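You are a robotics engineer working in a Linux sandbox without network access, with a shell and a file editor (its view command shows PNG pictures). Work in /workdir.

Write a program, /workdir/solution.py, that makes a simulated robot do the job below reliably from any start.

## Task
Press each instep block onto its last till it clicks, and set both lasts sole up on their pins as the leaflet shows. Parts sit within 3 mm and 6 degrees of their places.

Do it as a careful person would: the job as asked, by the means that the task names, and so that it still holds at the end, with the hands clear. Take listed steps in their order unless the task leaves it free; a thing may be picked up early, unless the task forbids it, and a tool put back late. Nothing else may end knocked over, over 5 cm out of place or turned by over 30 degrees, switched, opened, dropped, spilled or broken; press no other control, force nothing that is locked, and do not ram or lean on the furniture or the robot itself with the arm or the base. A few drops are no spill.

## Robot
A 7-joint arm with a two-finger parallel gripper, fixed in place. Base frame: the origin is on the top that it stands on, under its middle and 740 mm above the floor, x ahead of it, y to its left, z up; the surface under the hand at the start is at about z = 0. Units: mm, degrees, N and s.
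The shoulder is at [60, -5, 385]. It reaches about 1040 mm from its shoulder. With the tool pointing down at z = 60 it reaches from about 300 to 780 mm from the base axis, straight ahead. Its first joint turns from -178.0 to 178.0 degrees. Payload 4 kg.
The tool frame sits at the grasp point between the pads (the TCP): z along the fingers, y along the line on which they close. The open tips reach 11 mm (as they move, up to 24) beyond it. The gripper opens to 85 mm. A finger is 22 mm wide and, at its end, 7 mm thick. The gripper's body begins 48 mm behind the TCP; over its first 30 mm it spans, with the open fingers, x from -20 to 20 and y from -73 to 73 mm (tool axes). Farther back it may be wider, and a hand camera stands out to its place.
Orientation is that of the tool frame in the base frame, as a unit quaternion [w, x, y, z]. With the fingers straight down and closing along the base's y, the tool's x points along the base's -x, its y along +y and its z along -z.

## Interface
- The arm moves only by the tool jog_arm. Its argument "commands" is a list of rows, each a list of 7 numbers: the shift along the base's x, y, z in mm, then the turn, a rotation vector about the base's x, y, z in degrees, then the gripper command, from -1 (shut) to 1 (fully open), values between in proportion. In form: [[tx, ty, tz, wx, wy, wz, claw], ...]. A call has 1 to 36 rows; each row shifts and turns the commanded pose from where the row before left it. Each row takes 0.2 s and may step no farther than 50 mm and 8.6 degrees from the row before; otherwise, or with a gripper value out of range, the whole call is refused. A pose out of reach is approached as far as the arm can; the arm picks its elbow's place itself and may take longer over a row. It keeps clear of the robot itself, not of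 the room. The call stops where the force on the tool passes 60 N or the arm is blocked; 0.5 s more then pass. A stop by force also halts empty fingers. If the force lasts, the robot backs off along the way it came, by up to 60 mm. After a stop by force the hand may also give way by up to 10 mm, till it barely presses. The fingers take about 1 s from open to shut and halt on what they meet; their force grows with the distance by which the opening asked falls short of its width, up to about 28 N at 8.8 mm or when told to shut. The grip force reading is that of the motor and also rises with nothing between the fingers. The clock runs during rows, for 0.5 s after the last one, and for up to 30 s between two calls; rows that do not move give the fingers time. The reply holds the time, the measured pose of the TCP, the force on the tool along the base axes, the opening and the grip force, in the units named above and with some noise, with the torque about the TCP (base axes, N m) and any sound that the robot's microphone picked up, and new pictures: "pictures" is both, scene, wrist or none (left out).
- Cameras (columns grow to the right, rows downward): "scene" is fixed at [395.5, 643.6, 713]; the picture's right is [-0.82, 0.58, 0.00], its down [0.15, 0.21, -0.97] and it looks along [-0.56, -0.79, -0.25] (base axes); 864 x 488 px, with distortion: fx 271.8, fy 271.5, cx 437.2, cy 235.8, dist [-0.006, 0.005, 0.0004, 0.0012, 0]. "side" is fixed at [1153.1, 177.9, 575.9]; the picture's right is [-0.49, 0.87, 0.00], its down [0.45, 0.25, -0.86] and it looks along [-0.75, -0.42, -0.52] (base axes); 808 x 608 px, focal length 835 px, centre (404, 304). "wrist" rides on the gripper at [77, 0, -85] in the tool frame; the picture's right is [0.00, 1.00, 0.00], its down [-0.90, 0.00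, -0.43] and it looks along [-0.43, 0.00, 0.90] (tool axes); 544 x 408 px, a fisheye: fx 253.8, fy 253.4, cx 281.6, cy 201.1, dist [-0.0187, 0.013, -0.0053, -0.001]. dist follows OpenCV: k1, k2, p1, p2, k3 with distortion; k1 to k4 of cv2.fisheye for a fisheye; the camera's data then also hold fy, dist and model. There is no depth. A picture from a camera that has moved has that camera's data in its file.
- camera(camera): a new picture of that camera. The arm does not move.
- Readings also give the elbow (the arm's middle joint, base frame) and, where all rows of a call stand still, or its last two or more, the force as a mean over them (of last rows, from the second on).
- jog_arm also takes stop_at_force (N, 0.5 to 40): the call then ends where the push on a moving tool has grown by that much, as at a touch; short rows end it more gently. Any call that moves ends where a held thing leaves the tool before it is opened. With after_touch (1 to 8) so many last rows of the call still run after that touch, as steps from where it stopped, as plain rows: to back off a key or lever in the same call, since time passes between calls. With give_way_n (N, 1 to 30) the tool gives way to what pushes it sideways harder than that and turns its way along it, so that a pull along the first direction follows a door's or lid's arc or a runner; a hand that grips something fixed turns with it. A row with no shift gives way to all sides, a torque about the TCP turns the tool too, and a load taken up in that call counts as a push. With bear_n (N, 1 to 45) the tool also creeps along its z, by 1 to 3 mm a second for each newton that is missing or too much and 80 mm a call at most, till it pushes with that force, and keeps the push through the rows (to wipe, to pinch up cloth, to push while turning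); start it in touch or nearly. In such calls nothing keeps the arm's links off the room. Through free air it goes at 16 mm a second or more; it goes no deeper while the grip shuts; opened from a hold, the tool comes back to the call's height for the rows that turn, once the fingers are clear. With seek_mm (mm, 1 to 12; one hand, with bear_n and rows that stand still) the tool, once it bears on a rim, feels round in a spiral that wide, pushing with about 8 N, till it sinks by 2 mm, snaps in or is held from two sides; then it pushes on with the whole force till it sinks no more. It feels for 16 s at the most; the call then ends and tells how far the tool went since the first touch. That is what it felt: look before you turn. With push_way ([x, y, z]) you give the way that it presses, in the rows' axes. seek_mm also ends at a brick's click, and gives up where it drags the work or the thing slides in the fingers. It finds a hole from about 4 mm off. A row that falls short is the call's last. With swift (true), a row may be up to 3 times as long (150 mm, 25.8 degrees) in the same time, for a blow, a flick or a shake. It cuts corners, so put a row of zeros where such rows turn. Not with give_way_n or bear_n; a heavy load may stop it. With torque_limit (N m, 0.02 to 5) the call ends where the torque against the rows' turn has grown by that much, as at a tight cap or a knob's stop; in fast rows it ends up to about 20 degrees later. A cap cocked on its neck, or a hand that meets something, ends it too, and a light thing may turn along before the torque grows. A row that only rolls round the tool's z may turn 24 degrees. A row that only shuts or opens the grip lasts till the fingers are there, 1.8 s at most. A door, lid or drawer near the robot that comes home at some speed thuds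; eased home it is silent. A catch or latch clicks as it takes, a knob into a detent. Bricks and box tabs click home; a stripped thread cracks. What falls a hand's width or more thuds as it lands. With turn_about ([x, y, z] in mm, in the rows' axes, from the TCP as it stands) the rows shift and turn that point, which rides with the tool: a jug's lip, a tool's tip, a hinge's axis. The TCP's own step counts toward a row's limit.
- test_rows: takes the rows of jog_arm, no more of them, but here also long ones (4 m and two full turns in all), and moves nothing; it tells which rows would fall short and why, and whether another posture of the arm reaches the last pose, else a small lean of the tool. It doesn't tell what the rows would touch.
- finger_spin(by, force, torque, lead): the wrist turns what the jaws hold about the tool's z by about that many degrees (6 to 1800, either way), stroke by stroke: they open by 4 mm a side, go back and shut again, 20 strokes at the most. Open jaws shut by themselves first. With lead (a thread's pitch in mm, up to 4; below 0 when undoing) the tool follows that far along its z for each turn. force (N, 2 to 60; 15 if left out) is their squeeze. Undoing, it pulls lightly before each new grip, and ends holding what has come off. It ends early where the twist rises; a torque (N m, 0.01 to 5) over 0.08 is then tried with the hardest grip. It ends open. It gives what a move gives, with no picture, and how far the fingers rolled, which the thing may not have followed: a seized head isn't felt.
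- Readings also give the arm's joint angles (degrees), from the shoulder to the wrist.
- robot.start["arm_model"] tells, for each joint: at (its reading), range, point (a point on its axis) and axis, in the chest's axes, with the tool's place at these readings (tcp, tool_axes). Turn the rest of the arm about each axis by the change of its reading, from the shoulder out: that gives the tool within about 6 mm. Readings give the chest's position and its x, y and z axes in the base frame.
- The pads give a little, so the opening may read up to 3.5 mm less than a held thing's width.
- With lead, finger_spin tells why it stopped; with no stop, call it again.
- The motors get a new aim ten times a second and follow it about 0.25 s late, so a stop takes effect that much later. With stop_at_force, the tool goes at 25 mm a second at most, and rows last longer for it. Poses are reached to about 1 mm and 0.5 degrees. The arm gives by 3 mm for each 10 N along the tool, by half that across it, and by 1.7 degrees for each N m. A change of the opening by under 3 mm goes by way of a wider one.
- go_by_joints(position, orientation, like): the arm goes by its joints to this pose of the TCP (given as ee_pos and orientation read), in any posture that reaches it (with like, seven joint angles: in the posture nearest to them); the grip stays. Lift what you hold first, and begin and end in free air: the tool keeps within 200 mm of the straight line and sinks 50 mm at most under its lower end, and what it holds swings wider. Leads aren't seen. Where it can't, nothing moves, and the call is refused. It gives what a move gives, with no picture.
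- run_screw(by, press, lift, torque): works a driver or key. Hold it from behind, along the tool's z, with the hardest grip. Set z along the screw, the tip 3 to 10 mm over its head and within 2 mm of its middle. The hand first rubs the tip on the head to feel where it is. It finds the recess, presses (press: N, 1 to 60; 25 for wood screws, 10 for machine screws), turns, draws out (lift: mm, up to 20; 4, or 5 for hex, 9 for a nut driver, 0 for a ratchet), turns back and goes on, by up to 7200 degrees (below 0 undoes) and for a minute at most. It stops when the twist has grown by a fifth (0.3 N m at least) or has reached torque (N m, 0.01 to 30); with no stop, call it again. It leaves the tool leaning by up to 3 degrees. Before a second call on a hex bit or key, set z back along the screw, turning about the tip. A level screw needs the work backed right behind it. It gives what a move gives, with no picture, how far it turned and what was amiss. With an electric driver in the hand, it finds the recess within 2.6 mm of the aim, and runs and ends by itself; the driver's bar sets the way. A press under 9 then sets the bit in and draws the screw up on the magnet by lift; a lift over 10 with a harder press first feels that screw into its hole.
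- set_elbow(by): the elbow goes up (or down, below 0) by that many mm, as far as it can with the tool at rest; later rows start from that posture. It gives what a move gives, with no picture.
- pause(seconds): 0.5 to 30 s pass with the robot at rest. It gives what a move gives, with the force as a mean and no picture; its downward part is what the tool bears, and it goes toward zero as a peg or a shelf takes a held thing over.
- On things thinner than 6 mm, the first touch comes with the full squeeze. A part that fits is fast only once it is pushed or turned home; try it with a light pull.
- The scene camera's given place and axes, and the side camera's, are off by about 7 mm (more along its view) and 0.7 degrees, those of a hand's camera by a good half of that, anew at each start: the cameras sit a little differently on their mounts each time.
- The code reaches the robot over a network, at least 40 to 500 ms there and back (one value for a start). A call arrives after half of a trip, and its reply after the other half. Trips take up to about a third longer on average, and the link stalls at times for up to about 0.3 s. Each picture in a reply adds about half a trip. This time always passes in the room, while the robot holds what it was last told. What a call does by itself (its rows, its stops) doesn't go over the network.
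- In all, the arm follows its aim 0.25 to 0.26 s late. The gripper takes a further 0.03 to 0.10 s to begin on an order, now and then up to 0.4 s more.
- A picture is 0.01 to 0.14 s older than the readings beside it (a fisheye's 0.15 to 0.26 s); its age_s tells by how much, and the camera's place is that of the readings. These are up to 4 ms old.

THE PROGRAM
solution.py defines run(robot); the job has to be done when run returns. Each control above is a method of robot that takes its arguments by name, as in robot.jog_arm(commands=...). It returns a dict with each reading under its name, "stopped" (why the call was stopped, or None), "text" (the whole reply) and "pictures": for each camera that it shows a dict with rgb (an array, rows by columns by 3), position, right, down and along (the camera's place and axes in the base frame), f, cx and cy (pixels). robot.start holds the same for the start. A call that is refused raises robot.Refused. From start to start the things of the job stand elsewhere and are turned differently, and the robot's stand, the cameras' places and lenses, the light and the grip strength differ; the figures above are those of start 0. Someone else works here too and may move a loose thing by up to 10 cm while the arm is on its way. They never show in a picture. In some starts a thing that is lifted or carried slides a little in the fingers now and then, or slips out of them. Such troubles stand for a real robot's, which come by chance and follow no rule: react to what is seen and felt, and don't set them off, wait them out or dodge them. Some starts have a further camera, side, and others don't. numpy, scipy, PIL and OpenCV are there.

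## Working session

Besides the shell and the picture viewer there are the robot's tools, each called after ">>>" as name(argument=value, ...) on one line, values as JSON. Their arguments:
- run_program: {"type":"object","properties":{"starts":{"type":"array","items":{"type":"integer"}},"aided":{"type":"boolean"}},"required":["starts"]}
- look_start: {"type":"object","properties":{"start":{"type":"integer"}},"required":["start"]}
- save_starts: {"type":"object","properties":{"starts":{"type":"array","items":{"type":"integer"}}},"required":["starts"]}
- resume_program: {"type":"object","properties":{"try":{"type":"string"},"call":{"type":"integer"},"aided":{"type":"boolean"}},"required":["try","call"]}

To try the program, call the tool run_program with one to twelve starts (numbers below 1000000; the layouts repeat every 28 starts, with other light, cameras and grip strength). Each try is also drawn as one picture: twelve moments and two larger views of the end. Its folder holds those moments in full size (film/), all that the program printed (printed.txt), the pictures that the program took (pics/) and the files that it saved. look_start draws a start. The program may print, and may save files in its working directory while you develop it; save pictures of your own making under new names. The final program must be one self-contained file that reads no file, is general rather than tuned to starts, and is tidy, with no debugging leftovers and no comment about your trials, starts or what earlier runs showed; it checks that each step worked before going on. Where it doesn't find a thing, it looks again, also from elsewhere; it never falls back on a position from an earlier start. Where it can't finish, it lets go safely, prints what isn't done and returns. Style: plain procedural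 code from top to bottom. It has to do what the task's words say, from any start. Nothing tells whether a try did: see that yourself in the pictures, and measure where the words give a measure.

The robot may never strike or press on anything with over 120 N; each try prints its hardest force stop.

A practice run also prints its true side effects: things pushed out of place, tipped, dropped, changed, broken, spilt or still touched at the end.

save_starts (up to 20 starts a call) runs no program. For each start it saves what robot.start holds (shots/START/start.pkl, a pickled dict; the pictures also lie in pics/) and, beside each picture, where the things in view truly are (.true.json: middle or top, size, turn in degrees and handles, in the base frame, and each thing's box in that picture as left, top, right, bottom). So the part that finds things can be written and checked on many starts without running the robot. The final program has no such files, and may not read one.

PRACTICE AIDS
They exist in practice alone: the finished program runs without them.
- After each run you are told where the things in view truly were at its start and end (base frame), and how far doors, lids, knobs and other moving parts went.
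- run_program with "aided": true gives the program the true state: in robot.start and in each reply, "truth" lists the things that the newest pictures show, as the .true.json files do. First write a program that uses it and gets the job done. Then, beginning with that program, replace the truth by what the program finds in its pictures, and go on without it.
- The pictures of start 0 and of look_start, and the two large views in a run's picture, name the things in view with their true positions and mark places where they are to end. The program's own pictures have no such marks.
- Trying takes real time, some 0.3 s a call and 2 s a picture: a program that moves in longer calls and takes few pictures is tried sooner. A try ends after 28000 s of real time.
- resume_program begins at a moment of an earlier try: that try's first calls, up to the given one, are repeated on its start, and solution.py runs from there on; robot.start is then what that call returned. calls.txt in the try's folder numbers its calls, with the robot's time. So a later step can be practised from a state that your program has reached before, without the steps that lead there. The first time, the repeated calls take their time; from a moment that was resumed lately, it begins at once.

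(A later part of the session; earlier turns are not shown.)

```bash
cd /workdir; cat src/g_handle.py src/h_task.py
```

```text
# ---------------------------------------------------------------- picking up and putting down

def grip_at(x, z, lean, roll=0):
    """A grip across a part: the tool's pose in the part's frame, pointing down and by lean towards the toe."""
    return shift(x, 0, z) @ turn(Y, 180 - lean) @ turn(Z, roll)


def pick_stroke(tool):
    return [tool @ shift(z=-95), tool, shift(z=35) @ tool]


def put_stroke(tool):
    return [shift(z=35) @ tool, tool, tool @ shift(z=-80)]


def picks(pose, grips):
    return [[pick_stroke(pose @ grip)] for grip in grips]


def aim_at(part, grip, slew):
    """The tool's pose for a grip; with slew it comes askew by that angle and the closing fingers turn the part."""
    tool = part.pose @ grip
    return shift(*tool[:3, 3]) @ turn(Z, slew) @ shift(*-tool[:3, 3]) @ tool


def plan_pick(part, grips, stroke_for=None):
    """A plan for the best of the grips, each (cost, grip, slew); or None. stroke_for gives a grip's next stroke."""
    options = [(cost, [pick_stroke(aim_at(part, grip, slew))], (grip, slew)) for cost, grip, slew in grips]
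    return choose(map_room(part), options, enough=4,
                  legs_for=lambda tag: [(part, tag[0], stroke_for(tag[0]))] if stroke_for else [])


def close_on(part, grip):
    set_fingers(0)
    trace("gap", cell.reading["finger_gap"])
    if not 35 < cell.reading["finger_gap"] < 79:
        raise Trouble(f"the fingers missed the {part.name}")
    cell.held, cell.grip, part.astray = part, grip, False
    part.pair.stage = min(part.pair.stage, JOINED)


def reach_for(part, plan, grip, slew):
    """Go above a part, measure it afresh and bring the open fingers round it; gives the tool's pose."""
    set_fingers(85)
    go_to(plan)
    track(part, look())
    tool, part.astray = aim_at(part, grip, slew), True
    glide([tool @ shift(z=-60)], stop_at_force=10)
    settle_at(tool, 10, stop_at_force=10)
    return tool


def pick_up(part, plan):
    if not plan:
        raise Trouble(f"the {part.name} cannot be reached")
    grip, slew = plan.tag[:2]
    tool = reach_for(part, plan, grip, slew)
    on_its_last = lies_on(part, part.pair.last)
    close_on(part, grip)
    gap = cell.reading["finger_gap"]
    glide(pick_stroke(tool)[2:], 10)
    if on_its_last and -command("pause", seconds=2)["ft_force"][Z] > 0.6 * LAST_WEIGHT:
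        feel_down(45, 4)
        note_joined(part.pair)
        raise Click(f"the {part.name} is fast on its last")
    if slew:
        grip_has_held(look(), inverse(part.pose) @ tool)
    elif abs(cell.reading["finger_gap"] - gap) > 3 and not grip_has_held(look()):
        raise Slip(f"the {part.name} slid in the fingers")


def lower_onto_bench(pose):
    """Lower the held part to a pose on the bench, feeling its way at the end."""
    tool = pose @ cell.grip
    settle_at(shift(z=6 - min(place(tool, HAND)[:, Z].min(), 0)) @ tool, 10, stop_at_force=10)
    if not feel_down(18, 4):
        raise Trouble(f"the {cell.held.name} did not touch the bench")
    trace("touch", tool_pose()[Z, 3] - tool[Z, 3])
    cell.held.pose, cell.held.astray, cell.held = pose, True, None


def release():
    set_fingers(85)
    glide([tool_pose() @ shift(z=-80)], 8)


def set_down_anyhow():
    """Lower a held part, however it sits in the fingers, onto bare wood near by, clear of lost parts."""
    if cell.held:
        room, here = map_room(), tool_pose()
        costs = norm(GRID - here[:3, 3] * [1, 1, 0]) + 60 * np.maximum(room.toll, 5)
        for part in cell.parts:
            if part.astray and part.pose is not None and part is not cell.held:
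                costs += 3 * np.maximum(160 - norm(GRID - middle_of(part)), 0)
        spot = GRID.reshape(-1, 3)[costs.argmin()]
        way = in_between([here, shift(*(spot - here[:3, 3])[:2]) @ here], 20, 1)
        lift = 12 + read_map(room.wide, way[:, :3, 3]).max().clip(0, 150)
        glide([shift(z=lift) @ way[0], shift(z=lift) @ way[-1]], 15)
        feel_down(tool_pose()[Z, 3], 4)
        lose(cell.held, spot)
        cell.held = None
    release()


def put_down(plan):
    part, pose = cell.held, plan.tag
    go_to(plan)
    if not measure_grip(look()):
        set_down_anyhow()
        return
    lower_onto_bench(pose)
    release()
    part.astray = not is_upright(part, pose)


def placements(room, shape, attitude, near, yaws=range(0, 360, 30)):
    """(cost, pose) for a shape in that attitude at the free and handy spots of the bench, the best first."""
    spots = GRID[::8, ::8].reshape(-1, 3)
    reach = norm(spots[:, :2] - cell.shoulder[:2])
    keep = (read_map(room.space, spots) > 45) & (reach > 280) & (reach < 700)
    costs = abs(reach - 480) / 12 + 6 * read_map(room.toll, spots) + norm((spots - near)[:, :2]) / 12
    poses = np.array([shift(*spot) @ turn(Z, yaws) @ attitude for spot in spots[keep]]).reshape(-1, 4, 4)
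    free = read_map(room.space, carried(poses, shape.points[::3])).min(axis=1)
    costs = np.repeat(costs[keep], len(yaws)) + np.maximum(70 - free, 0) / 2
    return [(costs[k], poses[k]) for k in np.argsort(costs) if free[k] > 20]


def plan_put(part, grip, attitude, ways_for=lambda pose: []):
    """A plan to put down a part held in that grip where the work on it can go on; or None."""
    room = map_room(part)
    near = tool_pose()[:3, 3] if cell.held else middle_of(part)
    return choose(room, [(cost, [put_stroke(pose @ grip), *strokes], pose)
                         for cost, pose in placements(room, part.shape, attitude, near)[:1200]
                         for strokes in ways_for(pose) or [[]]], enough=12)


def stand_off(local, *tools):
    """How far the tool must stay back to clear the bench, and a part whose points are given in its frame."""
    return max(0, (np.where(abs(local[:, X]) < 30, -43, -68) - local[:, Z]).max(),
               *((place(tool, HAND)[:, Z].min() - 2.5) / tool[Z, Z] for tool in tools))


def carrying_grips(part, attitude):
    """(cost, grip, slew) for the grips that clear the part and the bench both as it lies and in that attitude."""
    grips, holds = [], part.holds[:1] if part.pose[Z, Z] > 0.9 else part.holds
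    for (k, hold), lean, roll, offset in product(enumerate(holds), range(0, 360, 5), (0, 180), (0, -6, 6)):
        grip = hold @ grip_at(0, 0, lean, roll) @ shift(x=offset)
        tools = [part.pose @ grip, attitude @ grip]
        upright = min(-tool[Z, Z] for tool in tools)
        if upright < 0.45 or abs(tools[0][Z, Y]) > 0.35:
            continue
        back = stand_off(place(inverse(grip), part.shape.points), *tools)
        if back < 23:
            cost = 100 * (1 - upright) + 60 * k + 2 * abs(offset) + back ** 2 / 15
            grips += [(cost + 2 * abs(slew), grip @ shift(z=-back), slew) for slew in (0, -22, 22)]
    return sorted(grips, key=lambda item: item[0])


def pinches(room, part):
    """(cost, tool pose) for the pinches across a part, anywhere along it and also aslant, that the room allows."""
    points = place(part.pose, part.shape.points)
    across = min(((part.pose @ hold)[:3, Y] for hold in part.holds), key=lambda axis: round(abs(axis[Z])))
    spots = [middle_of(part)] + [place(part.pose, spot) for spot in LAST_PINCHES if part is part.pair.last]
    for spot, slew, roll, lean, tip in product(spots, range(-80, 81, 20), (90, -90), range(-60, 61, 15), (0, -18, 18)):
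        tool = shift(*spot) @ turn(Z, bearing(across) + slew + roll) @ DOWN @ turn(X, tip) @ turn(Y, lean)
        local = place(inverse(tool), points)
        back, between = stand_off(local, tool), local[abs(local[:, X]) < 14, Y]
        if back < 23 and len(between) and np.ptp(between) < 77:
            tool = tool @ shift(0, (between.min() + between.max()) / 2, -back)
            if headroom(room.tight, np.array(pick_stroke(tool)), HAND).min() > -1:
                yield abs(lean) / 2 + abs(slew) + 2 * abs(tip) + back + norm(spot - spots[0]) / 4, tool


def slides(room, part):
    """(cost, shift) for the ways in which a part can slide to a better place without running into anything."""
    points = place(part.pose, part.shape.points[::3])
    for yaw, length in product(range(0, 360, 20), (50, 100, 150)):
        way = length * turn(Z, yaw)[:3, X]
        swept = points + np.linspace(0, 1, 8)[:, None, None] * way
        touching, toll = (read_map(room.space, swept) < 8).sum(axis=1), read_map(room.toll, swept).mean(axis=1)
        if touching.max() == touching[0] and toll[-1] < toll[0]:
            yield 15 * toll[-1], shift(*way)


def drag(part):
    """Pinch a part that cannot be lifted where it lies, and draw it over the bench; tells whether a way was found."""
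    room = map_room(part)
    options = [(first + second, [[*pick_stroke(tool)[:2], slide @ tool, slide @ tool @ shift(z=-80)]], (tool, slide))
               for (first, tool), (second, slide) in product(pinches(room, part), slides(room, part))]
    plan = choose(room, options)
    if plan:
        tool, slide = plan.tag
        trace("drag", part.name, tool[:3, 2], slide[:2, 3])
        reach_for(part, plan, inverse(part.pose) @ tool, 0)
        set_fingers(0)
        part.pose = slide @ part.pose
        jog([slide @ tool_pose()], 10, stop_at_force=15)
        release()
    return bool(plan)


def move_part(part, grips, attitude, ways_for):
    """Take a part by one of the grips and put it down in that attitude; tells whether a way was found."""
    pick = plan_pick(part, grips)
    put = pick and plan_put(part, pick.tag[0], attitude, ways_for)
    if put:
        pick_up(part, plan_pick(part, [(0, *pick.tag)], lambda grip: put_stroke(put.tag @ grip)))
        put_down(plan_put(part, cell.grip, attitude, ways_for) or put)
    return bool(put)


def move_as_it_lies(part, ways_for=lambda pose: []):
    lying = resting(part.shape, nearest_rest(part, part.pose))
    return move_part(part, carrying_grips(part, lying), lying, ways_for)


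def rearrange(part, ways_for):
    """Turn a part nearer to upright if need be, or bring it to a handier place, or move a neighbour out of its way."""
    down, turning_grips = nearest_rest(part, part.pose), []
    for release in [] if ways_for(resting(part.shape, down)) else part.releases:
        attitude = resting(part.shape, release)
        grips = carrying_grips(part, attitude) if release[Z] < down[Z] - 0.1 else []
        trace("turn", part.name, down, release, len(grips))
        if move_part(part, grips, attitude, ways_for):
            return
        turning_grips += [grip for _, grip, _ in grips[:2]]
    if move_as_it_lies(part, lambda pose: ways_for(pose) or picks(pose, turning_grips)) or drag(part):
        return
    others = [other for other in cell.parts if other is not part and other.pose is not None]
    for other in sorted(others, key=lambda other: gap_between(part, other)):
        if other.astray and gap_between(part, other) < 80:
            search(other)
        if gap_between(part, other) < 80 and move_as_it_lies(other):
            return
    part.astray = True
    raise Trouble(f"the {part.name} cannot be moved to a better place")


def is_overhung(part):
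    """Whether a mounted last juts out over a part, which therefore cannot be lifted where it lies."""
    return any(pair.stage >= MOUNTED and pair is not part.pair and gap_between(part, pair.last) < 10
               for pair in cell.pairs)


def make_ready(part, ways_for):
    """See that a part is found and lies so that the arm can work on it.

    ways_for gives, for a pose of the part, lists of strokes of which the arm must manage one; none if it lies wrong.
    """
    for _ in range(6):
        if part.astray:
            search(part)
        if is_overhung(part) and drag(part):
            continue
        if choose(map_room(part), [(0, strokes, None) for strokes in ways_for(part.pose)]):
            return
        rearrange(part, ways_for)
    raise Trouble(f"the {part.name} could not be stood upright within reach")


def let_go():
    """Put a held part down on the bench, and leave the hand open and clear."""
    part = cell.held
    if part and not part.astray and measure_grip(look()):
        attitude = min((resting(part.shape, down) for down in part.rests), key=lambda rest: (rest @ cell.grip)[Z, Z])
        lift = shift(z=max(0, -place(attitude @ cell.grip, HAND)[:, Z].min()))
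        plan = plan_put(part, cell.grip, lift @ attitude)
        if plan:
            put_down(plan)
    if cell.held:
        set_down_anyhow()
    set_fingers(85)
    lift_clear(map_room())


# ---------------------------------------------------------------- the job

PATIENCE = 80       # the setbacks after which a pair is given up; a slip counts one and any other trouble five
BLOCK_GRIPS = [grip_at(-1, SEAT + 22.5, 0, roll) for roll in (0, 180)]
LIFT_GRIP = grip_at(-20, 27, -27)
PIN_GRIPS = [grip_at(-18, 13, lean) for lean in (-153, -162, -171)]
# While a last stands on its heel, the loosened fingers go this way over its toe and keep it from falling.
OVER_THE_TOE = [grip_at(25, 22, -27), grip_at(45, 18, -50), grip_at(52, 15, -90), grip_at(45, 13, -130)]


def seat_stroke(tool):
    """It begins a little back, from where the camera sees the last past the block."""
    return [shift(z=70) @ tool @ shift(x=-40), shift(z=40) @ tool, tool]


def seat(last, sideways):
    """Lower the held block into its notch, clear of the heel, and press; tells whether it clicked home."""
    over = last.pose @ shift(5, sideways) @ cell.grip
    home = last.pose @ shift(1.1, sideways) @ cell.grip
    try:
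        glide([shift(z=40) @ over])
        if not jog([shift(z=15) @ over, shift(z=12) @ home], 5, stop_at_force=8):
            settle_at(shift(z=12) @ home, 5, stop_at_force=8)
            feel_down(16, 12)
    except Click:
        trace("seat", True, tool_pose()[Z, 3] - home[Z, 3], cell.reading["ft_force"])
        return True
    trace("seat", False, tool_pose()[Z, 3] - home[Z, 3], cell.reading["ft_force"])
    return False


def press_on(last, block):
    """Bring the held block over its last and press it on, trying a little to either side if it does not click."""
    for sideways in (0, 0, 1.2, -1.2):
        plan = choose(map_room(last), [(0, [seat_stroke(last.pose @ cell.grip)], None)])
        if not plan:
            raise Trouble(f"the {last.name} cannot be reached")
        go_to(plan)
        view = look()
        if not grip_has_held(view):
            continue
        track(last, view)
        if seat(last, sideways):
            return
        glide([shift(z=45) @ tool_pose()], 8)
    raise Trouble(f"the {block.name} did not click")


def join(pair):
    """Press a block onto its last till it clicks."""
    last, block = pair.last, pair.block
    find_strays(pair)
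    make_ready(last, lambda pose: [[seat_stroke(pose @ grip), pick_stroke(pose @ LIFT_GRIP)]
                                   for grip in BLOCK_GRIPS if is_upright(last, pose)])
    seats = [plan_stroke(map_room(last), seat_stroke(last.pose @ grip), NO_LOAD) for grip in BLOCK_GRIPS]
    grips = [(plan[0], grip, 0) for plan, grip in zip(seats, BLOCK_GRIPS) if plan]
    make_ready(block, lambda pose: picks(pose, [grip for _, grip, _ in grips]) if pose[Z, Z] > 0.985 else [])
    pick_up(block, plan_pick(block, grips, lambda grip: seat_stroke(last.pose @ grip)))
    press_on(last, block)
    set_fingers(70)
    glide([shift(z=80) @ tool_pose()], 10)
    track(last, look())


def pin_stroke(pair, grip):
    tool = on_pin(pair) @ grip
    return [shift(z=50) @ tool, tool, tool @ shift(z=-90)]


def plan_pin(pair, grip, room):
    toe = place(inverse(grip), pair.whole.points[pair.whole.points[:, X] > -25][::3])
    return choose(room, [(0, [pin_stroke(pair, grip)], None)], toe)


def flip_stroke(standing, grip):
    return [standing @ pose for pose in (shift(x=40) @ LIFT_GRIP, LIFT_GRIP, *OVER_THE_TOE, shift(x=38) @ grip, grip,
                                         shift(x=35) @ grip)]


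def turn_over(last, grips):
    """Lift an upright last, stand it on its heel, swing the hand over its toe and take it again from the sole."""
    def legs_for(tag):
        _, _, standing, grip = tag
        return [(last, LIFT_GRIP, flip_stroke(standing, grip)), (last, grip, pin_stroke(last.pair, grip))]

    room, lift = map_room(last), pick_stroke(last.pose @ LIFT_GRIP)
    near = (middle_of(last) + cell.stand[:3, 3]) / 2
    places = placements(room, last.shape, resting(last.shape, (-1, 0, 0)), near, range(0, 360, 20))
    options = [(cost + 15 * k, [lift, flip_stroke(pose, grip)], (LIFT_GRIP, 0, pose, grip))
               for cost, pose in places for k, grip in enumerate(grips)]
    plan = choose(room, options, enough=20, legs_for=legs_for)
    if not plan:
        raise Trouble(f"no room to turn the {last.name} over")
    _, _, standing, grip = plan.tag
    pick_up(last, plan)
    go_to(choose(room, [(0, [flip_stroke(standing, grip)], plan.tag)], legs_for=lambda tag: legs_for(tag)[1:]))
    if not grip_has_held(look()):
        raise Slip(f"the {last.name} slid in the fingers")
    lower_onto_bench(standing)
    set_fingers(74.5)
    *swing, home, lifted = flip_stroke(standing, grip)[2:]
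    glide(swing, 12)
    settle_at(home, 10)
    close_on(last, grip)
    glide([lifted], 10)


def mount(pair):
    """Set a last sole up on its pin."""
    last = pair.last
    find_strays(pair)
    room = map_room(last)
    grips = [grip for grip in PIN_GRIPS if plan_pin(pair, grip, room)]
    if not grips:
        raise Trouble(f"the pin of the {last.name} cannot be reached")

    def grips_for(pose):
        return [LIFT_GRIP] if is_upright(last, pose) else grips if pose[Z, Z] < -0.8 else []

    make_ready(last, lambda pose: picks(pose, grips_for(pose)))
    if last.pose[Z, Z] > 0:
        turn_over(last, grips)
    else:
        pick_up(last, plan_pick(last, [(0, grip, 0) for grip in grips], lambda grip: pin_stroke(pair, grip)))
    for ahead, aside in ((0, 0), (0, 0), (0, 0), (2, 0), (-2, 0), (0, 2), (0, -2)):
        plan = plan_pin(pair, cell.grip, map_room())
        if not plan:
            raise Trouble(f"the {last.name} cannot be brought to its pin")
        go_to(plan)
        if not grip_has_held(look()):
            continue
        home = on_pin(pair) @ shift(ahead, aside) @ cell.grip
        settle_at(shift(z=33) @ home, 10)
        feel_down(36, 7)
        trace("pin", tool_pose()[Z, 3] - home[Z, 3], cell.reading["ft_force"], cell.reading["wrist_torque"])
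        if tool_pose()[Z, 3] < home[Z, 3] + 7:
            break
        glide([shift(z=50) @ home], 8)
    else:
        raise Trouble(f"the {last.name} did not go onto its pin")
    cell.held, last.pose, pair.stage = None, on_pin(pair), MOUNTED
    set_fingers(75)
    glide([tool_pose() @ shift(z=-90)], 10)


def press_home(pair):
    """Press the heel down with shut fingers; the height at which it stops shows that it is on the pin."""
    heel, options = place(on_pin(pair), [HOLE[X], 0, 0]), []
    for yaw, lean in product(range(0, 360, 30), (0, -15, 15, -30, 30)):
        tool = shift(*heel) @ turn(Z, yaw) @ DOWN @ turn(Y, lean) @ shift(11 * np.sign(lean), 0, -24)
        options.append((3 * abs(lean), [[shift(z=45) @ tool, shift(z=-4) @ tool]], tool))
    plan = choose(map_room(pair.last), options)
    if not plan:
        raise Trouble(f"the heel of the {pair.last.name} cannot be reached")
    tool = plan.tag
    go_to(plan)
    set_fingers(0)
    settle_at(shift(z=14) @ tool, 10, stop_at_force=8)
    feel_down(20, 8)
    height = tool_pose()[Z, 3] - tool[Z, 3]
    trace("press", height, cell.reading["ft_force"])
    glide([shift(z=45) @ tool], 10)
    set_fingers(85)
    if height < -4:
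        pair.stage, pair.last.astray = JOINED, True
    if abs(height) > 2.5:
        raise Trouble(f"the {pair.last.name} is not down on its pin")
    pair.stage = PRESSED


def check(pair):
    """See that a mounted last has its block, and turn it on its pin if its toe does not point the right way."""
    last, outside = pair.last, bearing(cell.stand[:, X]) - 90 * pair.hand
    views = [look_at(on_pin(pair)[:3, 3], 230, outside)]
    for side in (0, 30, -30, 180):
        views.append(look_at(place(on_pin(pair), last.shape.middle), 220, outside + side, -55))
        skew = skew_on_pin(pair, views)
        if skew is not None:
            last.pose = on_pin(pair, skew, SAG)
            if check_block(pair, views):
                break
    if skew is None:
        pair.stage, last.astray = JOINED, True
        raise Trouble(f"the {last.name} is not seen on its pin")
    if abs(skew) > 1.5:
        twist(pair, skew)
        raise Trouble(f"the {last.name} sat {abs(skew):.0f} degrees askew and has been turned")
    pair.stage = DONE


def twist(pair, skew):
    """Take a mounted last by its heel and turn it about its pin to its place."""
    grips = [grip_at(-45, 15, 180 + lean, roll) for lean in (0, -25, 25) for roll in (0, 180)]
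    strokes = [pick_stroke(on_pin(pair, skew, SAG) @ grip)[:2] + put_stroke(on_pin(pair, 0, SAG) @ grip)[1:]
               for grip in grips]
    plan = choose(map_room(pair.last), [(20 * (k > 1), [stroke], stroke) for k, stroke in enumerate(strokes)])
    if not plan:
        raise Trouble(f"the {pair.last.name} cannot be turned on its pin")
    _, before, after, lifted = plan.tag
    set_fingers(78)
    go_to(plan)
    pair.stage = MOUNTED
    settle_at(before, 10, stop_at_force=10)
    set_fingers(0)
    settle_at(after, 3, stop_at_force=15)
    set_fingers(78)
    glide([lifted], 10)
    pair.last.pose = on_pin(pair)


def withdraw():
    """Raise the open hand well clear of the work, to where it overlooks the stand."""
    look_at(cell.stand[:3, 3], 480)


def set_up(robot):
    model, chest = robot.start["arm_model"], np.array(robot.start["chest position"])
    low, high = np.array(model["range"]).T
    cell.robot, cell.reading, cell.claw = robot, robot.start, 1.0
    cell.shoulder = chest + [*model["point"][0][:2], 0]
    cell.links = norm(np.diff([*model["point"][1::2], model["tcp"]], axis=0))
    cell.middle, cell.swing = (low + high) / 2, (high - low) / 2
    cell.gains, cell.mount = white_balance(robot.start["pictures"]["wrist"]), np.eye(4)
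    cell.wood = np.zeros(GRID.shape[:2], bool)
    cell.stand = cell.leaflet = cell.held = cell.grip = None
    cell.pairs = [make_pair("left", 1, "yellow"), make_pair("right", -1, "blue")]
    cell.parts = [part for pair in cell.pairs for part in (pair.last, pair.block)]
    cell.pair = cell.pairs[0]       # the one being worked on


def attempt(step, *arguments):
    """Try a step; tells whether it worked, and says why if not."""
    trace("STEP", step.__name__, *(pair.colour for pair in arguments))
    try:
        step(*arguments)
    except Trouble as trouble:
        print(f"{step.__name__}: {trouble}")
        cell.pair.setbacks += 1 if isinstance(trouble, Slip) else 5
        return False
    return True


def precedence(pair):
    """The pair that has come less far goes first, then the luckier one, then the one nearer to the stand's front."""
    distance = np.inf if pair.last.astray else norm(middle_of(pair.last) - place(cell.stand, [100, 0, 0]))
    return pair.stage, pair.setbacks, distance


def run(robot):
    set_up(robot)
    surveyed = any(attempt(survey) for _ in range(4))
    while surveyed:
        waiting = [pair for pair in cell.pairs if pair.stage < DONE and pair.setbacks < PATIENCE]
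        if not waiting:
            attempt(withdraw)
            break
        cell.pair = pair = min(waiting, key=precedence)
        if pair.stage < PRESSED:        # work on one pair may disturb the other, which is then checked again
            for other in cell.pairs:
                other.stage = min(other.stage, PRESSED)
        if not attempt([join, mount, press_home, check][pair.stage], pair):
            if not any(attempt(step) for step in (let_go, set_down_anyhow, let_go, set_down_anyhow)):
                break
            attempt(find_strays, pair)
    for pair in cell.pairs:
        if pair.stage < JOINED:
            print(f"Not done: the {pair.block.name} is not on the {pair.last.name}.")
        if pair.stage < DONE:
            print(f"Not done: the {pair.last.name} does not sit true on its pin.")
```

```bash
cd /workdir; cat dev/fake.py; cat dev/fk.sh; cat dev/w1.py; cat dev/env.py; cat dev/logtail.py; ls dev; ls dev/keep/047_start7042; cat dev/keep/047_start7042/printed.txt
```

```text
exec(open('/workdir/dev/env.py').read())
class Fake:
    class Refused(Exception): pass
    def __init__(s,r): s.q=np.array(r['joint angles'],float); s.n=0; s.gj=0; s.top=0; s.off=0; s.carry=0; s.minm=99; s.r=s.reply()
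    def reply(s,claw=1):
        T=joint_frames(s.q)[7]; s.minm=min(s.minm,(cell.swing-abs(s.q-cell.middle)).min())
        return {'ee_pos':T[:3,3],'orientation':np.roll(Rotation.from_matrix(T[:3,:3]).as_quat(),1),'joint angles':s.q,'finger_gap':55,'stopped':None,'text':'','ft_force':0,'wrist_torque':0}
    def jog_arm(s,commands,**k):
        T=joint_frames(s.q)[7]; P=[]; s.n+=1
        for row in commands:
            assert norm(row[:3])<=50 and norm(row[3:6])<=8.6
            T=shift(*T[:3,3])@nudge(row[:6])@shift(*-T[:3,3])@T; P.append(T)
        if cell.held: p=np.array(P)[:,:3,3]; s.carry+=norm(np.diff(p,axis=0)).sum(); s.off+=(norm(np.diff(p,axis=0))*~read_map(bench_map()[0],p[1:])).sum()
        s.q=follow(s.q[None],P)[-1,0]; return s.reply()
    def pause(s,seconds): return {**s.reply(),'ft_force':[0,0,0]}
    def go_by_joints(s,position,orientation,like):
        if cell.held:
            p=joint_frames(joint_line([s.q,np.array(like)],3))[:,7,:3,3]; s.top=max(s.top,p[:,2].max()); s.carry+=norm(np.diff(p,axis=0)).sum()
            s.off+=(norm(np.diff(p,axis=0))*~read_map(bench_map()[0],p[1:])).sum()
        s.q=np.array(like); s.n+=1; s.gj+=1; return s.reply()
LOG=[]
def trace(tag,*a):
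    if tag=='level': LOG.append('L%d/%d'%a)
    if tag=='drag': LOG.append('DRAG')
    if tag=='joints' and a[0]: LOG.append('JOINTS')
def look(): return None
def track(part,view): pass
def measure_grip(view,*a): return True
def grip_has_held(view,*a): return True
def check_block(p,v): return True
def search(part):
    LOG.append('search'); part.astray=False
    if -0.85<part.pose[Z,Z]<-0.7: part.pose=shift(*middle_of(part)[:2])@turn(Z,bearing(part.pose[:,X]))@resting(part.shape,part.rests[1])
    if 0.5<part.pose[Z,Z]<0.99: part.pose=shift(*middle_of(part)[:2])@turn(Z,bearing(part.pose[:,X]))@resting(part.shape,part.rests[0])
def check(pair): look_at(on_pin(pair)[:3,3],230); pair.stage=DONE
def feel_down(depth,force):
    jog([shift(z=-{(18,4):6,(16,12):12,(36,7):33,(20,8):14}.get((depth,force),20))@tool_pose()])
    if depth==16: note_joined(cell.pair); raise Click("x")
    return True
_re=rearrange
def rearrange(part,n): LOG.append('move '+part.name[:-4]+'r%d'%norm(middle_of(part)[:2]-[60,0])); _re(part,n)
_co=close_on
def close_on(part,grip):
    if grip[Z,Z]>0.5: LOG.append('%d'%np.degrees(np.arctan2(grip[X,Z],-grip[Z,Z])))
    _co(part,grip)
_mv=move_as_it_lies
def move_as_it_lies(part,*a):
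    m=part.pair.stage>=MOUNTED; r=_mv(part,*a)
    if m and r: LOG.append('UNMOUNT')
    return r
def survey(): pass
def setup(k):
    vars(cell).update(pickle.load(open(f'/workdir/dev/cell{k}.pkl','rb'))); cell.robot=F=Fake(cell.reading); cell.reading=F.r; LOG.clear()
    old=cell.parts; cell.pairs=[make_pair("left", 1, "yellow"), make_pair("right", -1, "blue")]; cell.parts=[part for pair in cell.pairs for part in (pair.last, pair.block)]
    for a,b in zip(cell.parts,old): a.pose,a.astray=b.pose,False
    cell.pair=cell.pairs[0]
    return F
set_up=lambda r:None
if __name__=='__main__':
  for k in map(int,sys.argv[1:]):
    F=setup(k); t=time.time(); run(F)
    print(k,' '.join(LOG),'calls',F.n,'gj',F.gj,'top %d carry %d off %d margin %d  %.0fs'%(F.top,F.carry,F.off,F.minm,time.time()-t),flush=True)
#!/bin/bash
# fk.sh script starts...   (two processes)
s=$1; shift; a=(); b=(); i=0; for k in "$@"; do if (( i++ % 2 )); then b+=($k); else a+=($k); fi; done
export OMP_NUM_THREADS=1; python $s ${a[@]} > /tmp/a.txt 2>&1 & python $s ${b[@]} > /tmp/b.txt 2>&1; wait; cat /tmp/a.txt /tmp/b.txt
exec(open('/workdir/dev/fake.py').read().split("if __name__")[0])
for k in map(int,sys.argv[1:]):
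    F=setup(k); out=[]
    for p in cell.pairs: p.stage=DONE; p.last.shape=p.whole; p.last.pose=on_pin(p); p.block.pose=None
    P=np.concatenate([place(on_pin(p),p.whole.points) for p in cell.pairs])
    for p in cell.pairs:
        outside=bearing(cell.stand[:, X]) - 90 * p.hand
        look_at(on_pin(p)[:3, 3], 230, outside); look_at(place(on_pin(p), p.last.shape.middle), 220, outside, -55)
        ok=attempt(withdraw); out.append((ok,int(norm(place(tool_pose(),HAND)[:,None]-P[::2]).min())))
    print(k,out,flush=True)
import pickle,json,glob,time,sys
for f in sorted(glob.glob('/workdir/src/[a-z]_*.py')): exec(compile(open(f).read(),f,'exec'))
np.set_printoptions(precision=2,suppress=True,linewidth=170)
def overlay(view,mount,items,size=400,reach=3,zoom=True):
    O=[o for shape,pose in items for o in outline(view,mount,shape,pose)]; A=np.concatenate([o[2] for o in O]) if O and zoom else np.array([[12,204.],[532,204]])
    c=(A.min(0)+A.max(0))/2; h=(A.max(0)-A.min(0)).max()/2+12; k=size/2/h
    M=np.array([[k,0,size/2-k*c[0]],[0,k,size/2-k*c[1]]]); im=cv2.warpAffine(view.rgb,M,(size,size),flags=cv2.INTER_CUBIC).clip(0,255).astype(np.uint8)
    for col,bl,at,n in O:
        off,ok=find_edges(view,col,at,n,reach)
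        for a,nn,o,g in zip(at,n,off,ok):
            p=np.round((a*k+M[:,2])*8).astype(int); cv2.circle(im,tuple(p),8,(255,255,255) if g else (255,0,255),-1,cv2.LINE_AA,3)
            if g: cv2.line(im,tuple(p),tuple(np.round(((a+nn*o)*k+M[:,2])*8).astype(int)),(255,0,0),1,cv2.LINE_AA,3)
    return im
def sheet(ims,cols=4,out='/workdir/v/a.png'):
    ims=list(ims)+[ims[0]*0]*(-len(ims)%cols)
    cv2.imwrite(out,np.vstack([np.hstack(ims[i:i+cols]) for i in range(0,len(ims),cols)])[...,::-1])
def start(k): return pickle.load(open(f'/workdir/shots/{k%28}/start.pkl','rb'))
def truth(k): return {t['name']:t for f in glob.glob(f'/workdir/shots/{k%28}/pics/*.true.json') for t in json.load(open(f))['things']}
I4=np.eye(4)
def rundir(run,k=None):
    return sorted(glob.glob(f'/workdir/runs/{run:03d}_start'+('*' if k is None else str(k))))[0]
def load(run,k=None): return pickle.load(open(rundir(run,k)+'/log.pkl','rb'))
def logviews(log):
    g=white_balance(next(r['pictures']['wrist'] for _,_,r in log if not isinstance(r,str) and 'wrist' in r.get('pictures',{}))); out=[]
    for i,(n,k,r) in enumerate(log):
        if k.get('pictures') and not isinstance(r,str):
            v=make_view(r['pictures']['wrist'],(toolof(r)@CAMERA)[:3,3],g); v.call=i; v.reply=r; out.append(v)
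    return out
def plain(v,items=(),mount=I4,txt=''):
    im=v.rgb.clip(0,255).astype(np.uint8).copy()
    for shape,pose in items:
        c=draw_shape(v,mount,shape,pose)[0]; cv2.drawContours(im,cv2.findContours(c,cv2.RETR_EXTERNAL,cv2.CHAIN_APPROX_NONE)[0],-1,(255,0,255),1)
    cv2.putText(im,f'{getattr(v,"call","")} {txt}',(3,18),0,.6,(255,255,0),2); return im
class Replay:
    class Refused(Exception): pass
    def __init__(s,log,upto=None): s.log=log; s.start=log[0][2]; s.i=0; s.upto=upto or len(log)-1
    def __getattr__(s,name):
        def call(**k):
            s.i+=1
            if s.i>s.upto: raise KeyboardInterrupt('end of log')
            n,kk,r=s.log[s.i]; cell.calls=s.i
            if n!=name or bool(kk.get('pictures'))!=bool(k.get('pictures')): raise KeyboardInterrupt(f'diverged at {s.i}')
            if isinstance(r,str): raise s.Refused(r)
            return r
        return call
def surveylog(k): return load(17 if k<2 else 18 if k<14 else 19 if k<26 else 20,k)
def toolof(r):
    T=shift(*r['ee_pos']); T[:3,:3]=Rotation.from_quat(np.roll(r['orientation'],-1)).as_matrix(); return T
_t=open('/workdir/dev/logtail.py').read(); exec(_t[:_t.index('_run = run')])
def restore(run,k,call):
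    """cell as the program had it at that call"""
    log=load(run,k); set_up(SimpleNamespace(start=log[0][2])); S,cell.wood=pickle.load(open(rundir(run,k)+'/states.pkl','rb')); s=S[call]
    cell.reading=log[call][2]; cell.calls=call
    for key in ('mount','stand','leaflet','grip','claw'): setattr(cell,key,s[key])
    for p,(pose,astray) in zip(cell.parts,s['parts']):
        p.pose,p.astray=pose,astray
        if p.name==s['held']: cell.held=p
    for p,st in zip(cell.pairs,s['stages']): p.stage=st; p.last.shape=p.whole if st>=JOINED else p.bare
    return log


# ---- development only: record every call
def trace(tag, *a):
    if tag == "joints" and not a[0]: return
    if a and hasattr(a[0], "holds"):
        part, pose, support, *rest = a; err = ""
        for t in cell.reading.get("truth") or []:
            if t["name"] == part.name.replace("block", "instep block"):
                mid = [5.7, 1.1 * part.pair.hand, 52.6] if "block" in part.name else [0, 0, 34.3]
                err = "err %s yaw %.1f tilt %.1f/%s" % ((place(pose, mid) - t["centre"]).round(1), wrap(bearing(pose[:, X]) - t["yaw"] - 90), np.degrees(np.arccos(min(pose[Z, Z], 1))), t["tilt"])
        a = (part.name, "%.2f" % support, middle_of(SimpleNamespace(pose=pose, shape=part.shape)).round(), err, *rest)
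    print("  %3d" % getattr(cell, "calls", 0), tag, *(round(float(x), 2) if isinstance(x, (float, np.floating)) else x for x in a), file=TRACE)
TRACE = None
_run = run
def run(robot):
    import pickle, time, traceback, zlib
    np.set_printoptions(precision=2, suppress=True, linewidth=170)
    global TRACE, print
    import builtins
    TRACE = open("trace.txt", "w")
    def print(*a, file=None):
        builtins.print(*a, file=TRACE)
        if file is None: builtins.print(*a)
    log = [("start", {}, robot.start)]; states = {}
    class Proxy:
        start, Refused = robot.start, robot.Refused
        def __getattr__(self, name):
            def call(**k):
                try: r = getattr(robot, name)(**k)
                except robot.Refused as e:
                    log.append((name, k, str(e))); raise
                log.append((name, k, r)); cell.calls = len(log) - 1
                states[cell.calls] = dict(mount=cell.mount, stand=cell.stand, leaflet=cell.leaflet, grip=cell.grip, claw=cell.claw, held=cell.held and cell.held.name,
                    parts=[(p.pose, p.astray) for p in cell.parts], stages=[p.stage for p in cell.pairs])
                if r["stopped"] or "heard" in r["text"]: trace("--", name, r["stopped"], [l for l in r["text"].splitlines() if l.startswith("heard")], r["finger_gap"])
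                return r
            return call
    t = time.process_time()
    try: _run(Proxy())
    except Exception: print(traceback.format_exc())
    finally:
        pickle.dump(log, open("log.pkl", "wb")); pickle.dump((states, cell.wood), open("states.pkl", "wb"))
        print("calls", len(log) - 1, "pics", sum(1 for _, k, _ in log if k.get("pictures")), "cpu %.0f" % (time.process_time() - t), "sim", cell.reading["time_s"])
        TRACE.close()
b1.py
b2.py
b3.py
b4.py
b5.py
b6.py
b7.py
b8.py
b9.py
c004.npy
c1.py
c2.py
c3.py
c4.py
c5.py
c_vision_blend.py
cal1.py
cal2.py
calls.py
cam.py
cell0.pkl
cell1.pkl
cell10.pkl
cell11.pkl
cell12.pkl
cell13.pkl
cell14.pkl
cell15.pkl
cell16.pkl
cell17.pkl
cell18.pkl
cell19.pkl
cell2.pkl
cell20.pkl
cell21.pkl
cell22.pkl
cell23.pkl
cell24.pkl
cell25.pkl
cell26.pkl
cell27.pkl
cell3.pkl
cell4.pkl
cell5.pkl
cell6.pkl
cell7.pkl
cell8.pkl
cell9.pkl
clear.py
col.py
e1.py
e10.py
e11.py
e12.py
e2.py
e3.py
e4.py
e5.py
e6.py
e7.py
e8.py
e9.py
ed.py
env.py
f2.py
fake.py
fall.py
fitlast.py
fitleaf.py
fitstand.py
fk.sh
g1.py
g2.py
g3.py
g4.py
g5.py
g6.py
h1.py
h2.py
h3.py
h4.py
h5.py
hole.py
keep
kin0.py
lastfit.pkl
lay.py
lib0.py
logtail.py
m1.py
mc
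mc.py
mcr.py
mcv.py
mk.sh
moved.py
n1.py
near.py
out.sh
pinv.py
pv.py
res.sh
restail.py
rp1.py
shapefn.py
sheet.py
shp.py
slips.py
solution_042.py
solution_043.py
solution_047.py
src_029
src_030
src_031
src_032
src_033
src_038
src_040
src_042
src_043
src_047
stable.py
t.py
t1.py
t2.py
t3.py
t4.py
t5.py
t6.py
tr.sh
w1.py
x1.py
x2.py
calls.txt
film
film.png
pics
printed.txt
solution.py
mount: the right last slipped out of the fingers
mount: the left last slipped out of the fingers
mount: no room to turn the right last over
mount: the left last slipped out of the fingers
mount: the left last slipped out of the fingers
mount: the left last slipped out of the fingers
mount: the right last slipped out of the fingers
find_strays: the right last was not found
mount: the right last was not found
find_strays: the right last was not found
mount: the right last was not found
find_strays: the right last was not found
mount: the right last was not found
find_strays: the right last was not found
mount: the right last was not found
find_strays: the right last was not found
mount: the right last was not found
find_strays: the right last was not found
mount: no free way for the arm
mount: no free way for the arm
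mount: no free way for the arm
mount: no free way for the arm
Not done: the right last does not sit true on its pin.
```

```bash
cd /workdir; wc -l dev/keep/047_start7042/calls.txt; head -c 1500 dev/keep/047_start7042/calls.txt; echo; ls dev/keep/047_start7042/pics | grep png | tr '\n' ' '; cat dev/g6.py | head -50; cat src/b_shapes.py
```

```text
951 dev/keep/047_start7042/calls.txt
1 1.2 s jog_arm
2 3.5 s go_by_joints
3 4.8 s jog_arm
4 7.8 s go_by_joints
5 10.3 s go_by_joints
6 11.7 s jog_arm
7 14.5 s go_by_joints
8 17.0 s go_by_joints
9 18.3 s jog_arm
10 21.1 s go_by_joints
11 23.9 s go_by_joints
12 25.1 s jog_arm
13 29.0 s go_by_joints
14 32.5 s go_by_joints
15 36.0 s go_by_joints
16 37.2 s jog_arm
17 40.5 s go_by_joints
18 41.7 s jog_arm
19 45.4 s go_by_joints
20 48.8 s go_by_joints
21 52.2 s go_by_joints
22 53.5 s jog_arm
23 61.1 s jog_arm
24 64.6 s go_by_joints
25 65.8 s jog_arm
26 68.8 s jog_arm
27 72.4 s jog_arm
28 75.3 s jog_arm
29 77.4 s jog_arm
30 84.8 s jog_arm
31 86.1 s jog_arm
32 88.8 s jog_arm
33 90.3 s jog_arm
34 92.1 s jog_arm
35 95.0 s jog_arm
36 98.3 s jog_arm
37 100.6 s jog_arm
38 104.0 s go_by_joints
39 107.1 s go_by_joints
40 110.2 s go_by_joints
41 113.6 s go_by_joints
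42 114.9 s jog_arm
43 117.8 s jog_arm
44 121.5 s jog_arm
45 122.9 s jog_arm
46 125.9 s jog_arm
47 128.0 s jog_arm
48 133.2 s jog_arm
49 134.4 s jog_arm
50 136.5 s jog_arm
51 139.2 s jog_arm
52 140.7 s jog_arm
53 143.3 s jog_arm
54 145.8 s jog_arm
55 148.6 s jog_arm
56 149.8 s jog_arm
57 151.9 s jog_arm
58 154.4 s jog_arm
59 155.9 s jog_arm
60 158.6 s jog_arm
61 161.7 s jog_arm
62 164.7 s jog_arm
63 165.9 s jog_arm
64 169.4 s jog_arm
65 172.7 s go_by_joints
66 176.0 s go_by_joints
67 179.3 s go_by_joints
68 180.5 s jog_arm
69 183.5 s jog_arm
70 187.2 s jog_arm
71 190.1 s jog_arm
72 192.2 s jog_arm
73 199.4 s jog_arm
74 200.6 s jog_arm
75 203.3 s jog_arm
76 204.7 s jog
000_scene.png 000_side.png 000_wrist.png 001_wrist.png 003_wrist.png 007_wrist.png 011_wrist.png 015_wrist.png 021_wrist.png 023_wrist.png 029_wrist.png 033_wrist.png 042_wrist.png 057_wrist.png 067_wrist.png 076_wrist.png 084_wrist.png 091_wrist.png 098_wrist.png 1084_wrist.png 1086_wrist.png 1088_wrist.png 1092_wrist.png 1113_wrist.png 1118_wrist.png 1120_wrist.png 113_wrist.png 121_wrist.png 129_wrist.png 137_wrist.png 152_wrist.png 171_wrist.png 173_wrist.png 180_wrist.png 190_wrist.png 197_wrist.png 200_wrist.png 207_wrist.png 216_wrist.png 221_wrist.png 224_wrist.png 226_wrist.png 230_wrist.png 235_wrist.png 243_wrist.png 257_wrist.png 267_wrist.png 272_wrist.png 275_wrist.png 287_wrist.png 290_wrist.png 294_wrist.png 306_wrist.png 310_wrist.png 314_wrist.png 322_wrist.png 335_wrist.png 339_wrist.png 343_wrist.png 357_wrist.png 369_wrist.png 381_wrist.png 391_wrist.png 405_wrist.png 411_wrist.png 414_wrist.png 417_wrist.png 423_wrist.png 431_wrist.png 437_wrist.png 439_wrist.png 445_wrist.png 448_wrist.png 453_wrist.png 460_wrist.png 464_wrist.png 468_wrist.png 470_wrist.png 474_wrist.png 479_wrist.png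 481_wrist.png 489_wrist.png 492_wrist.png 495_wrist.png 500_wrist.png 508_wrist.png 515_wrist.png 517_wrist.png 522_wrist.png 525_wrist.png 530_wrist.png 538_wrist.png 541_wrist.png 545_wrist.png 547_wrist.png 551_wrist.png 556_wrist.png 559_wrist.png 567_wrist.png 570_wrist.png 573_wrist.png 578_wrist.png 586_wrist.png 592_wrist.png 595_wrist.png 600_wrist.png 603_wrist.png 608_wrist.png 615_wrist.png 618_wrist.png 623_wrist.png 625_wrist.png 629_wrist.png 634_wrist.png 636_wrist.png 643_wrist.png 646_wrist.png 649_wrist.png 655_wrist.png 663_wrist.png 669_wrist.png 671_wrist.png 676_wrist.png 679_wrist.png 684_wrist.png 692_wrist.png 695_wrist.png 699_wrist.png 701_wrist.png 705_wrist.png 710_wrist.png 713_wrist.png 721_wrist.png 724_wrist.png 727_wrist.png 732_wrist.png 740_wrist.png 746_wrist.png 748_wrist.png 753_wrist.png 756_wrist.png 762_wrist.png 769_wrist.png 772_wrist.png 776_wrist.png 778_wrist.png 782_wrist.png 787_wrist.png 789_wrist.png 797_wrist.png 800_wrist.png 803_wrist.png 808_wrist.png 816_wrist.png 822_wrist.png 824_wrist.png 829_wrist.png 832_wrist.png 836_wrist.png 867_wrist.png 874_wrist.png 876_wrist.png 880_wrist.png 884_wrist.png 889_wrist.png 892_wrist.png 900_wrist.png 903_wrist.png 906_wrist.png 911_wrist.png 919_wrist.png 925_wrist.png 927_wrist.png 932_wrist.png 935_wrist.png 939_wrist.png 970_wrist.png 974_wrist.png exec(open('/workdir/dev/g2.py').read().split('ims=[]')[0])
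rng=np.random.default_rng(1); n=0; S=[]
R.last.pose=None; room=map_room(R.last)
for _ in range(1500):
    pose=cell.stand@shift(rng.uniform(-150,200),rng.uniform(-400,400))@turn(Z,rng.uniform(0,360))@resting(R.whole,LAST_RESTS[3]); R.last.pose=pose
    if read_map(room.space,place(pose,R.whole.points)).min()<5: continue
    for g in PIN_GRIPS:
        st=pick_stroke(pose@g)
        if headroom(room.tight,np.array(st),HAND).min()<-1: continue
        v=view_at(st[0]); c=draw_shape(v,cell.mount,R.whole,pose)[0]>0; S.append((blinded(v,R.last).blind&c).sum()/c.sum())
print(len(S),'allowed poses; most masked %.2f'%max(S))
# ---------------------------------------------------------------- the things

APART, JOINED, MOUNTED, PRESSED, DONE = range(5)    # how far a last and its block have come

# Hue, its half range, least and most saturation, least brightness.
COLOURS = {"green": (113, 28, 0.17, 1, 14), "yellow": (53, 15, 0.4, 1, 45), "blue": (216, 18, 0.4, 1, 22),
           "slate": (212, 35, 0.08, 0.4, 25), "grey": (0, 181, -1, 0.1, 40), "wood": (24, 12, 0.19, 0.56, 40)}
PAINT = {name: number for number, name in enumerate(["metal", *COLOURS], 1)}
WOOD_TINT = np.array([1.21, 1, 0.84])

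# The left last, x to its toe and z up from its sole. Rows: x, bottom, top, middle y, half width, flat top's share.
LAST = np.array([
    [-89.7, 3.2, 62.2, -0.7, 8.9, 0.42], [-86, 1.9, 66.9, -0.6, 16.0, 0.44], [-80, 0.3, 68.7, -0.4, 21.7, 0.47],
    [-70, 0, 68.7, -0.3, 25.6, 0.50], [-56, 0, 68.7, -0.1, 27.4, 0.51], [-38, 0, 68.7, 0.3, 27.8, 0.50],
    [-23, 0, 68.7, 0.9, 28.1, 0.42], [-15, 0, 66.7, 1.3, 28.5, 0.36], [-4, 0, 60.7, 1.5, 29.5, 0.29],
    [9, 0, 54.8, 1.2, 31.6, 0.24], [22, 0.2, 48.4, 0.6, 33.6, 0.22], [34.5, 0.2, 42.1, -0.2, 34.0, 0.21],
    [49, 0.6, 34.8, -1.0, 32.9, 0.21], [60, 1.7, 31.5, -1.6, 30.3, 0.21], [70, 3.0, 28.1, -2.0, 26.6, 0.21],
    [79, 5.1, 24.5, -2.5, 21.3, 0.22], [87, 7.3, 19.9, -3.2, 12.9, 0.23], [90.2, 8.1, 15.9, -3.5, 5.0, 0.23]])
# Cross-section: share of the height, share of the width there, and what the flat top adds to it.
PROFILE = np.array([[0, 0.07, 0.2, 0.36, 0.53, 0.7, 0.86, 1],
                    [0.92, 1, 1, 0.96, 0.85, 0.66, 0.39, 0],
                    [-0.07, -0.07, 0, 0, 0.11, 0.3, 0.61, 1]])
LAST_WEIGHT = 3.0
SEAT = 36.8                     # height of the block's seat
HOLE = -56.1, -0.55, 68.7       # mouth of the left last's hole
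# Directions, in a part's own axes, that can point down while it rests; upright comes first.
LAST_RESTS = [(0, 0, -1), (0, 0.97, 0.23), (0, -0.97, 0.23), (0.39, 0, 0.92)]
BLOCK_RESTS = [(0, 0, -1), (-1, 0, 0), (0.14, 0.88, 0.45), (0.14, -0.88, 0.45), (0.44, 0, 0.9)]
# Directions that may point down as a part is let go, so that it settles upright or at least nearer to it.
LAST_RELEASES = [(0, 0.52, -0.85), (0, -0.52, -0.85), (0.33, 0.52, 0.79), (0.33, -0.52, 0.79)]
BLOCK_RELEASES = [(-0.6, 0, -0.8), (0.82, 0, -0.57), (0, 0.7, -0.7), (0, -0.7, -0.7)]
# Where a part can be held, the better place first; the fingers close along y.
LAST_HOLDS = [shift(-20, 0, 25), shift(-35, 0, 34.5) @ turn(X, 90)]
BLOCK_HOLDS = [shift(-3, 0, SEAT + 7), shift(5.7, 0, SEAT + 5) @ turn(Z, 90)]
LAST_PINCHES = [(-75, 0, 32), (-47, 0, 32), (54, 0, 16), (74, 0, 14)]       # good only for dragging it

# The stand has x the way the toes are to point and y towards its left pin.
PLATE = 12.0                    # the height of its plate
PIN = 5.0, 60.0                 # the left pin
COLLAR, COLLAR_TOP, PIN_TOP = 12.0, 55.5, 82.0      # the radius and height of a pin's collar, and its own height
SAG = 4                         # the play of the pin lets the toe of a last hang down


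def make_shape(pieces):
    """A shape from convex pieces: (colour, vertices, 0), or for a label 1 or -1 as it faces up or down."""
    points = np.concatenate([vertices for _, vertices, _ in pieces]).astype(float)
    ends = np.cumsum([len(vertices) for _, vertices, _ in pieces])
    return SimpleNamespace(points=points, middle=(points.min(axis=0) + points.max(axis=0)) / 2,
                           pieces=[(colour, np.arange(end - len(vertices), end))
                                   for (colour, vertices, _), end in zip(pieces, ends)],
                           middles=np.array([vertices.mean(axis=0) for _, vertices, _ in pieces]),
                           facing=np.array([facing for _, _, facing in pieces]))


def loft(colour, rings):
    return [(colour, np.r_[a, b], 0) for a, b in zip(rings, rings[1:])]


def label(colour, x, y, z, length, width, facing):
    corners = [[x + i * length / 2, y + j * width / 2, z] for i in (-1, 1) for j in (-1, 1)]
    return [(colour, np.array(corners), facing)]


def circle(x, y, z, radius):
    return place(shift(x, y, z), turn(Z, np.arange(0, 360, 30))[:, :3, 0] * radius)


def last_ring(row, hand, low=-np.inf, high=np.inf):
    """Cross-section of a last at one row of its table, cut off below low and above high."""
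    x, bottom, top, middle, width, flat = row
    z = np.clip(bottom + PROFILE[0] * (top - bottom), low, high)
    half = width * np.interp((z - bottom) / (top - bottom), PROFILE[0], PROFILE[1] + flat * PROFILE[2])
    return np.c_[np.full(2 * len(z), x), hand * np.r_[middle + half, middle - half], np.r_[z, z]]


def make_pair(name, hand, colour):
    """A last and its block, which share one frame when joined; hand is 1 for left and -1 for right."""
    heel, cone, notch, toe = LAST[:6], LAST[5:7], LAST[6:12], LAST[11:]
    back = loft("green", [last_ring(row, hand) for row in heel])
    back += loft("green", [last_ring(row, hand, low=SEAT) for row in cone])
    body = back + loft("green", [last_ring(row, hand, high=SEAT) for row in [cone[0], *notch]])
    body += loft("green", [last_ring(row, hand) for row in toe])
    body += label(colour, -33.6, -0.45 * hand, 69.2, 16.5, 16.5, 1) + label(colour, 25, -0.5 * hand, 0, 18.5, 36.6, -1)
    body.append(("metal", circle(HOLE[X], HOLE[Y] * hand, HOLE[Z], 8.3), 1))
    wedge = loft(colour, [last_ring(row, hand, low=SEAT) for row in notch])
    pair = SimpleNamespace(hand=hand, colour=colour, heel=make_shape(back), bare=make_shape(body),
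                           whole=make_shape(body + wedge), stage=APART, setbacks=0)
    pair.last = make_part(f"{name} last", pair, "green", pair.bare, LAST_RESTS, LAST_RELEASES, LAST_HOLDS)
    pair.block = make_part(f"{colour} block", pair, colour, make_shape(wedge), BLOCK_RESTS, BLOCK_RELEASES, BLOCK_HOLDS)
    return pair


def make_part(name, pair, colour, shape, rests, releases, holds):
    """A loose part; astray means that its pose is only a hint of where to look for it."""
    return SimpleNamespace(name=name, pair=pair, colour=colour, shape=shape, rests=rests, releases=releases,
                           holds=holds, pose=None, astray=True)


def make_stand():
    pieces = loft("slate", [np.array([[x, y, z] for x in (-44.3, 44.3) for z in (0, PLATE)])
                            for y in np.linspace(-109.5, 109.5, 10)])
    for colour, y in (("yellow", PIN[1]), ("blue", -PIN[1])):
        pieces += label(colour, -28, y, PLATE + 0.2, 24.8, 26.4, 1)
        pieces += loft("metal", [circle(PIN[0], y, z, COLLAR) for z in (20, COLLAR_TOP)])
        pieces += loft("metal", [circle(PIN[0], y, z, 5) for z in (COLLAR_TOP, PIN_TOP)])
    return make_shape(pieces)


def make_leaflet():
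    """The leaflet's board, which leans back along x."""
    edges = np.linspace(-212, 212, 5)
    return make_shape([piece for pair in zip(edges, edges[1:]) for piece in loft(
        "grey", [np.array([[-95 + 150 * t, y, 265 * t] for y in pair]) for t in np.linspace(0, 1, 9)])])


def resting(shape, down):
    """Pose of a shape that lies on the bench with the given side down and its middle over the origin."""
    pose = np.eye(4)
    pose[:3, :3] = Rotation.align_vectors([[0, 0, -1]], [down])[0].as_matrix()
    x, y, _ = place(pose, shape.middle)
    return shift(-x, -y, -place(pose, shape.points)[:, Z].min()) @ pose


def nearest_rest(part, pose):
    return max(part.rests, key=lambda down: -pose[Z, :3] @ down)


def is_upright(part, pose):
    """Whether a part in that pose stands flat on the bench."""
    return pose[Z, Z] > 0.9995 and abs(place(pose, part.shape.points)[:, Z].min()) < 1


def middle_of(part):
    return place(part.pose, part.shape.middle)


STAND, LEAFLET = make_stand(), make_leaflet()
```

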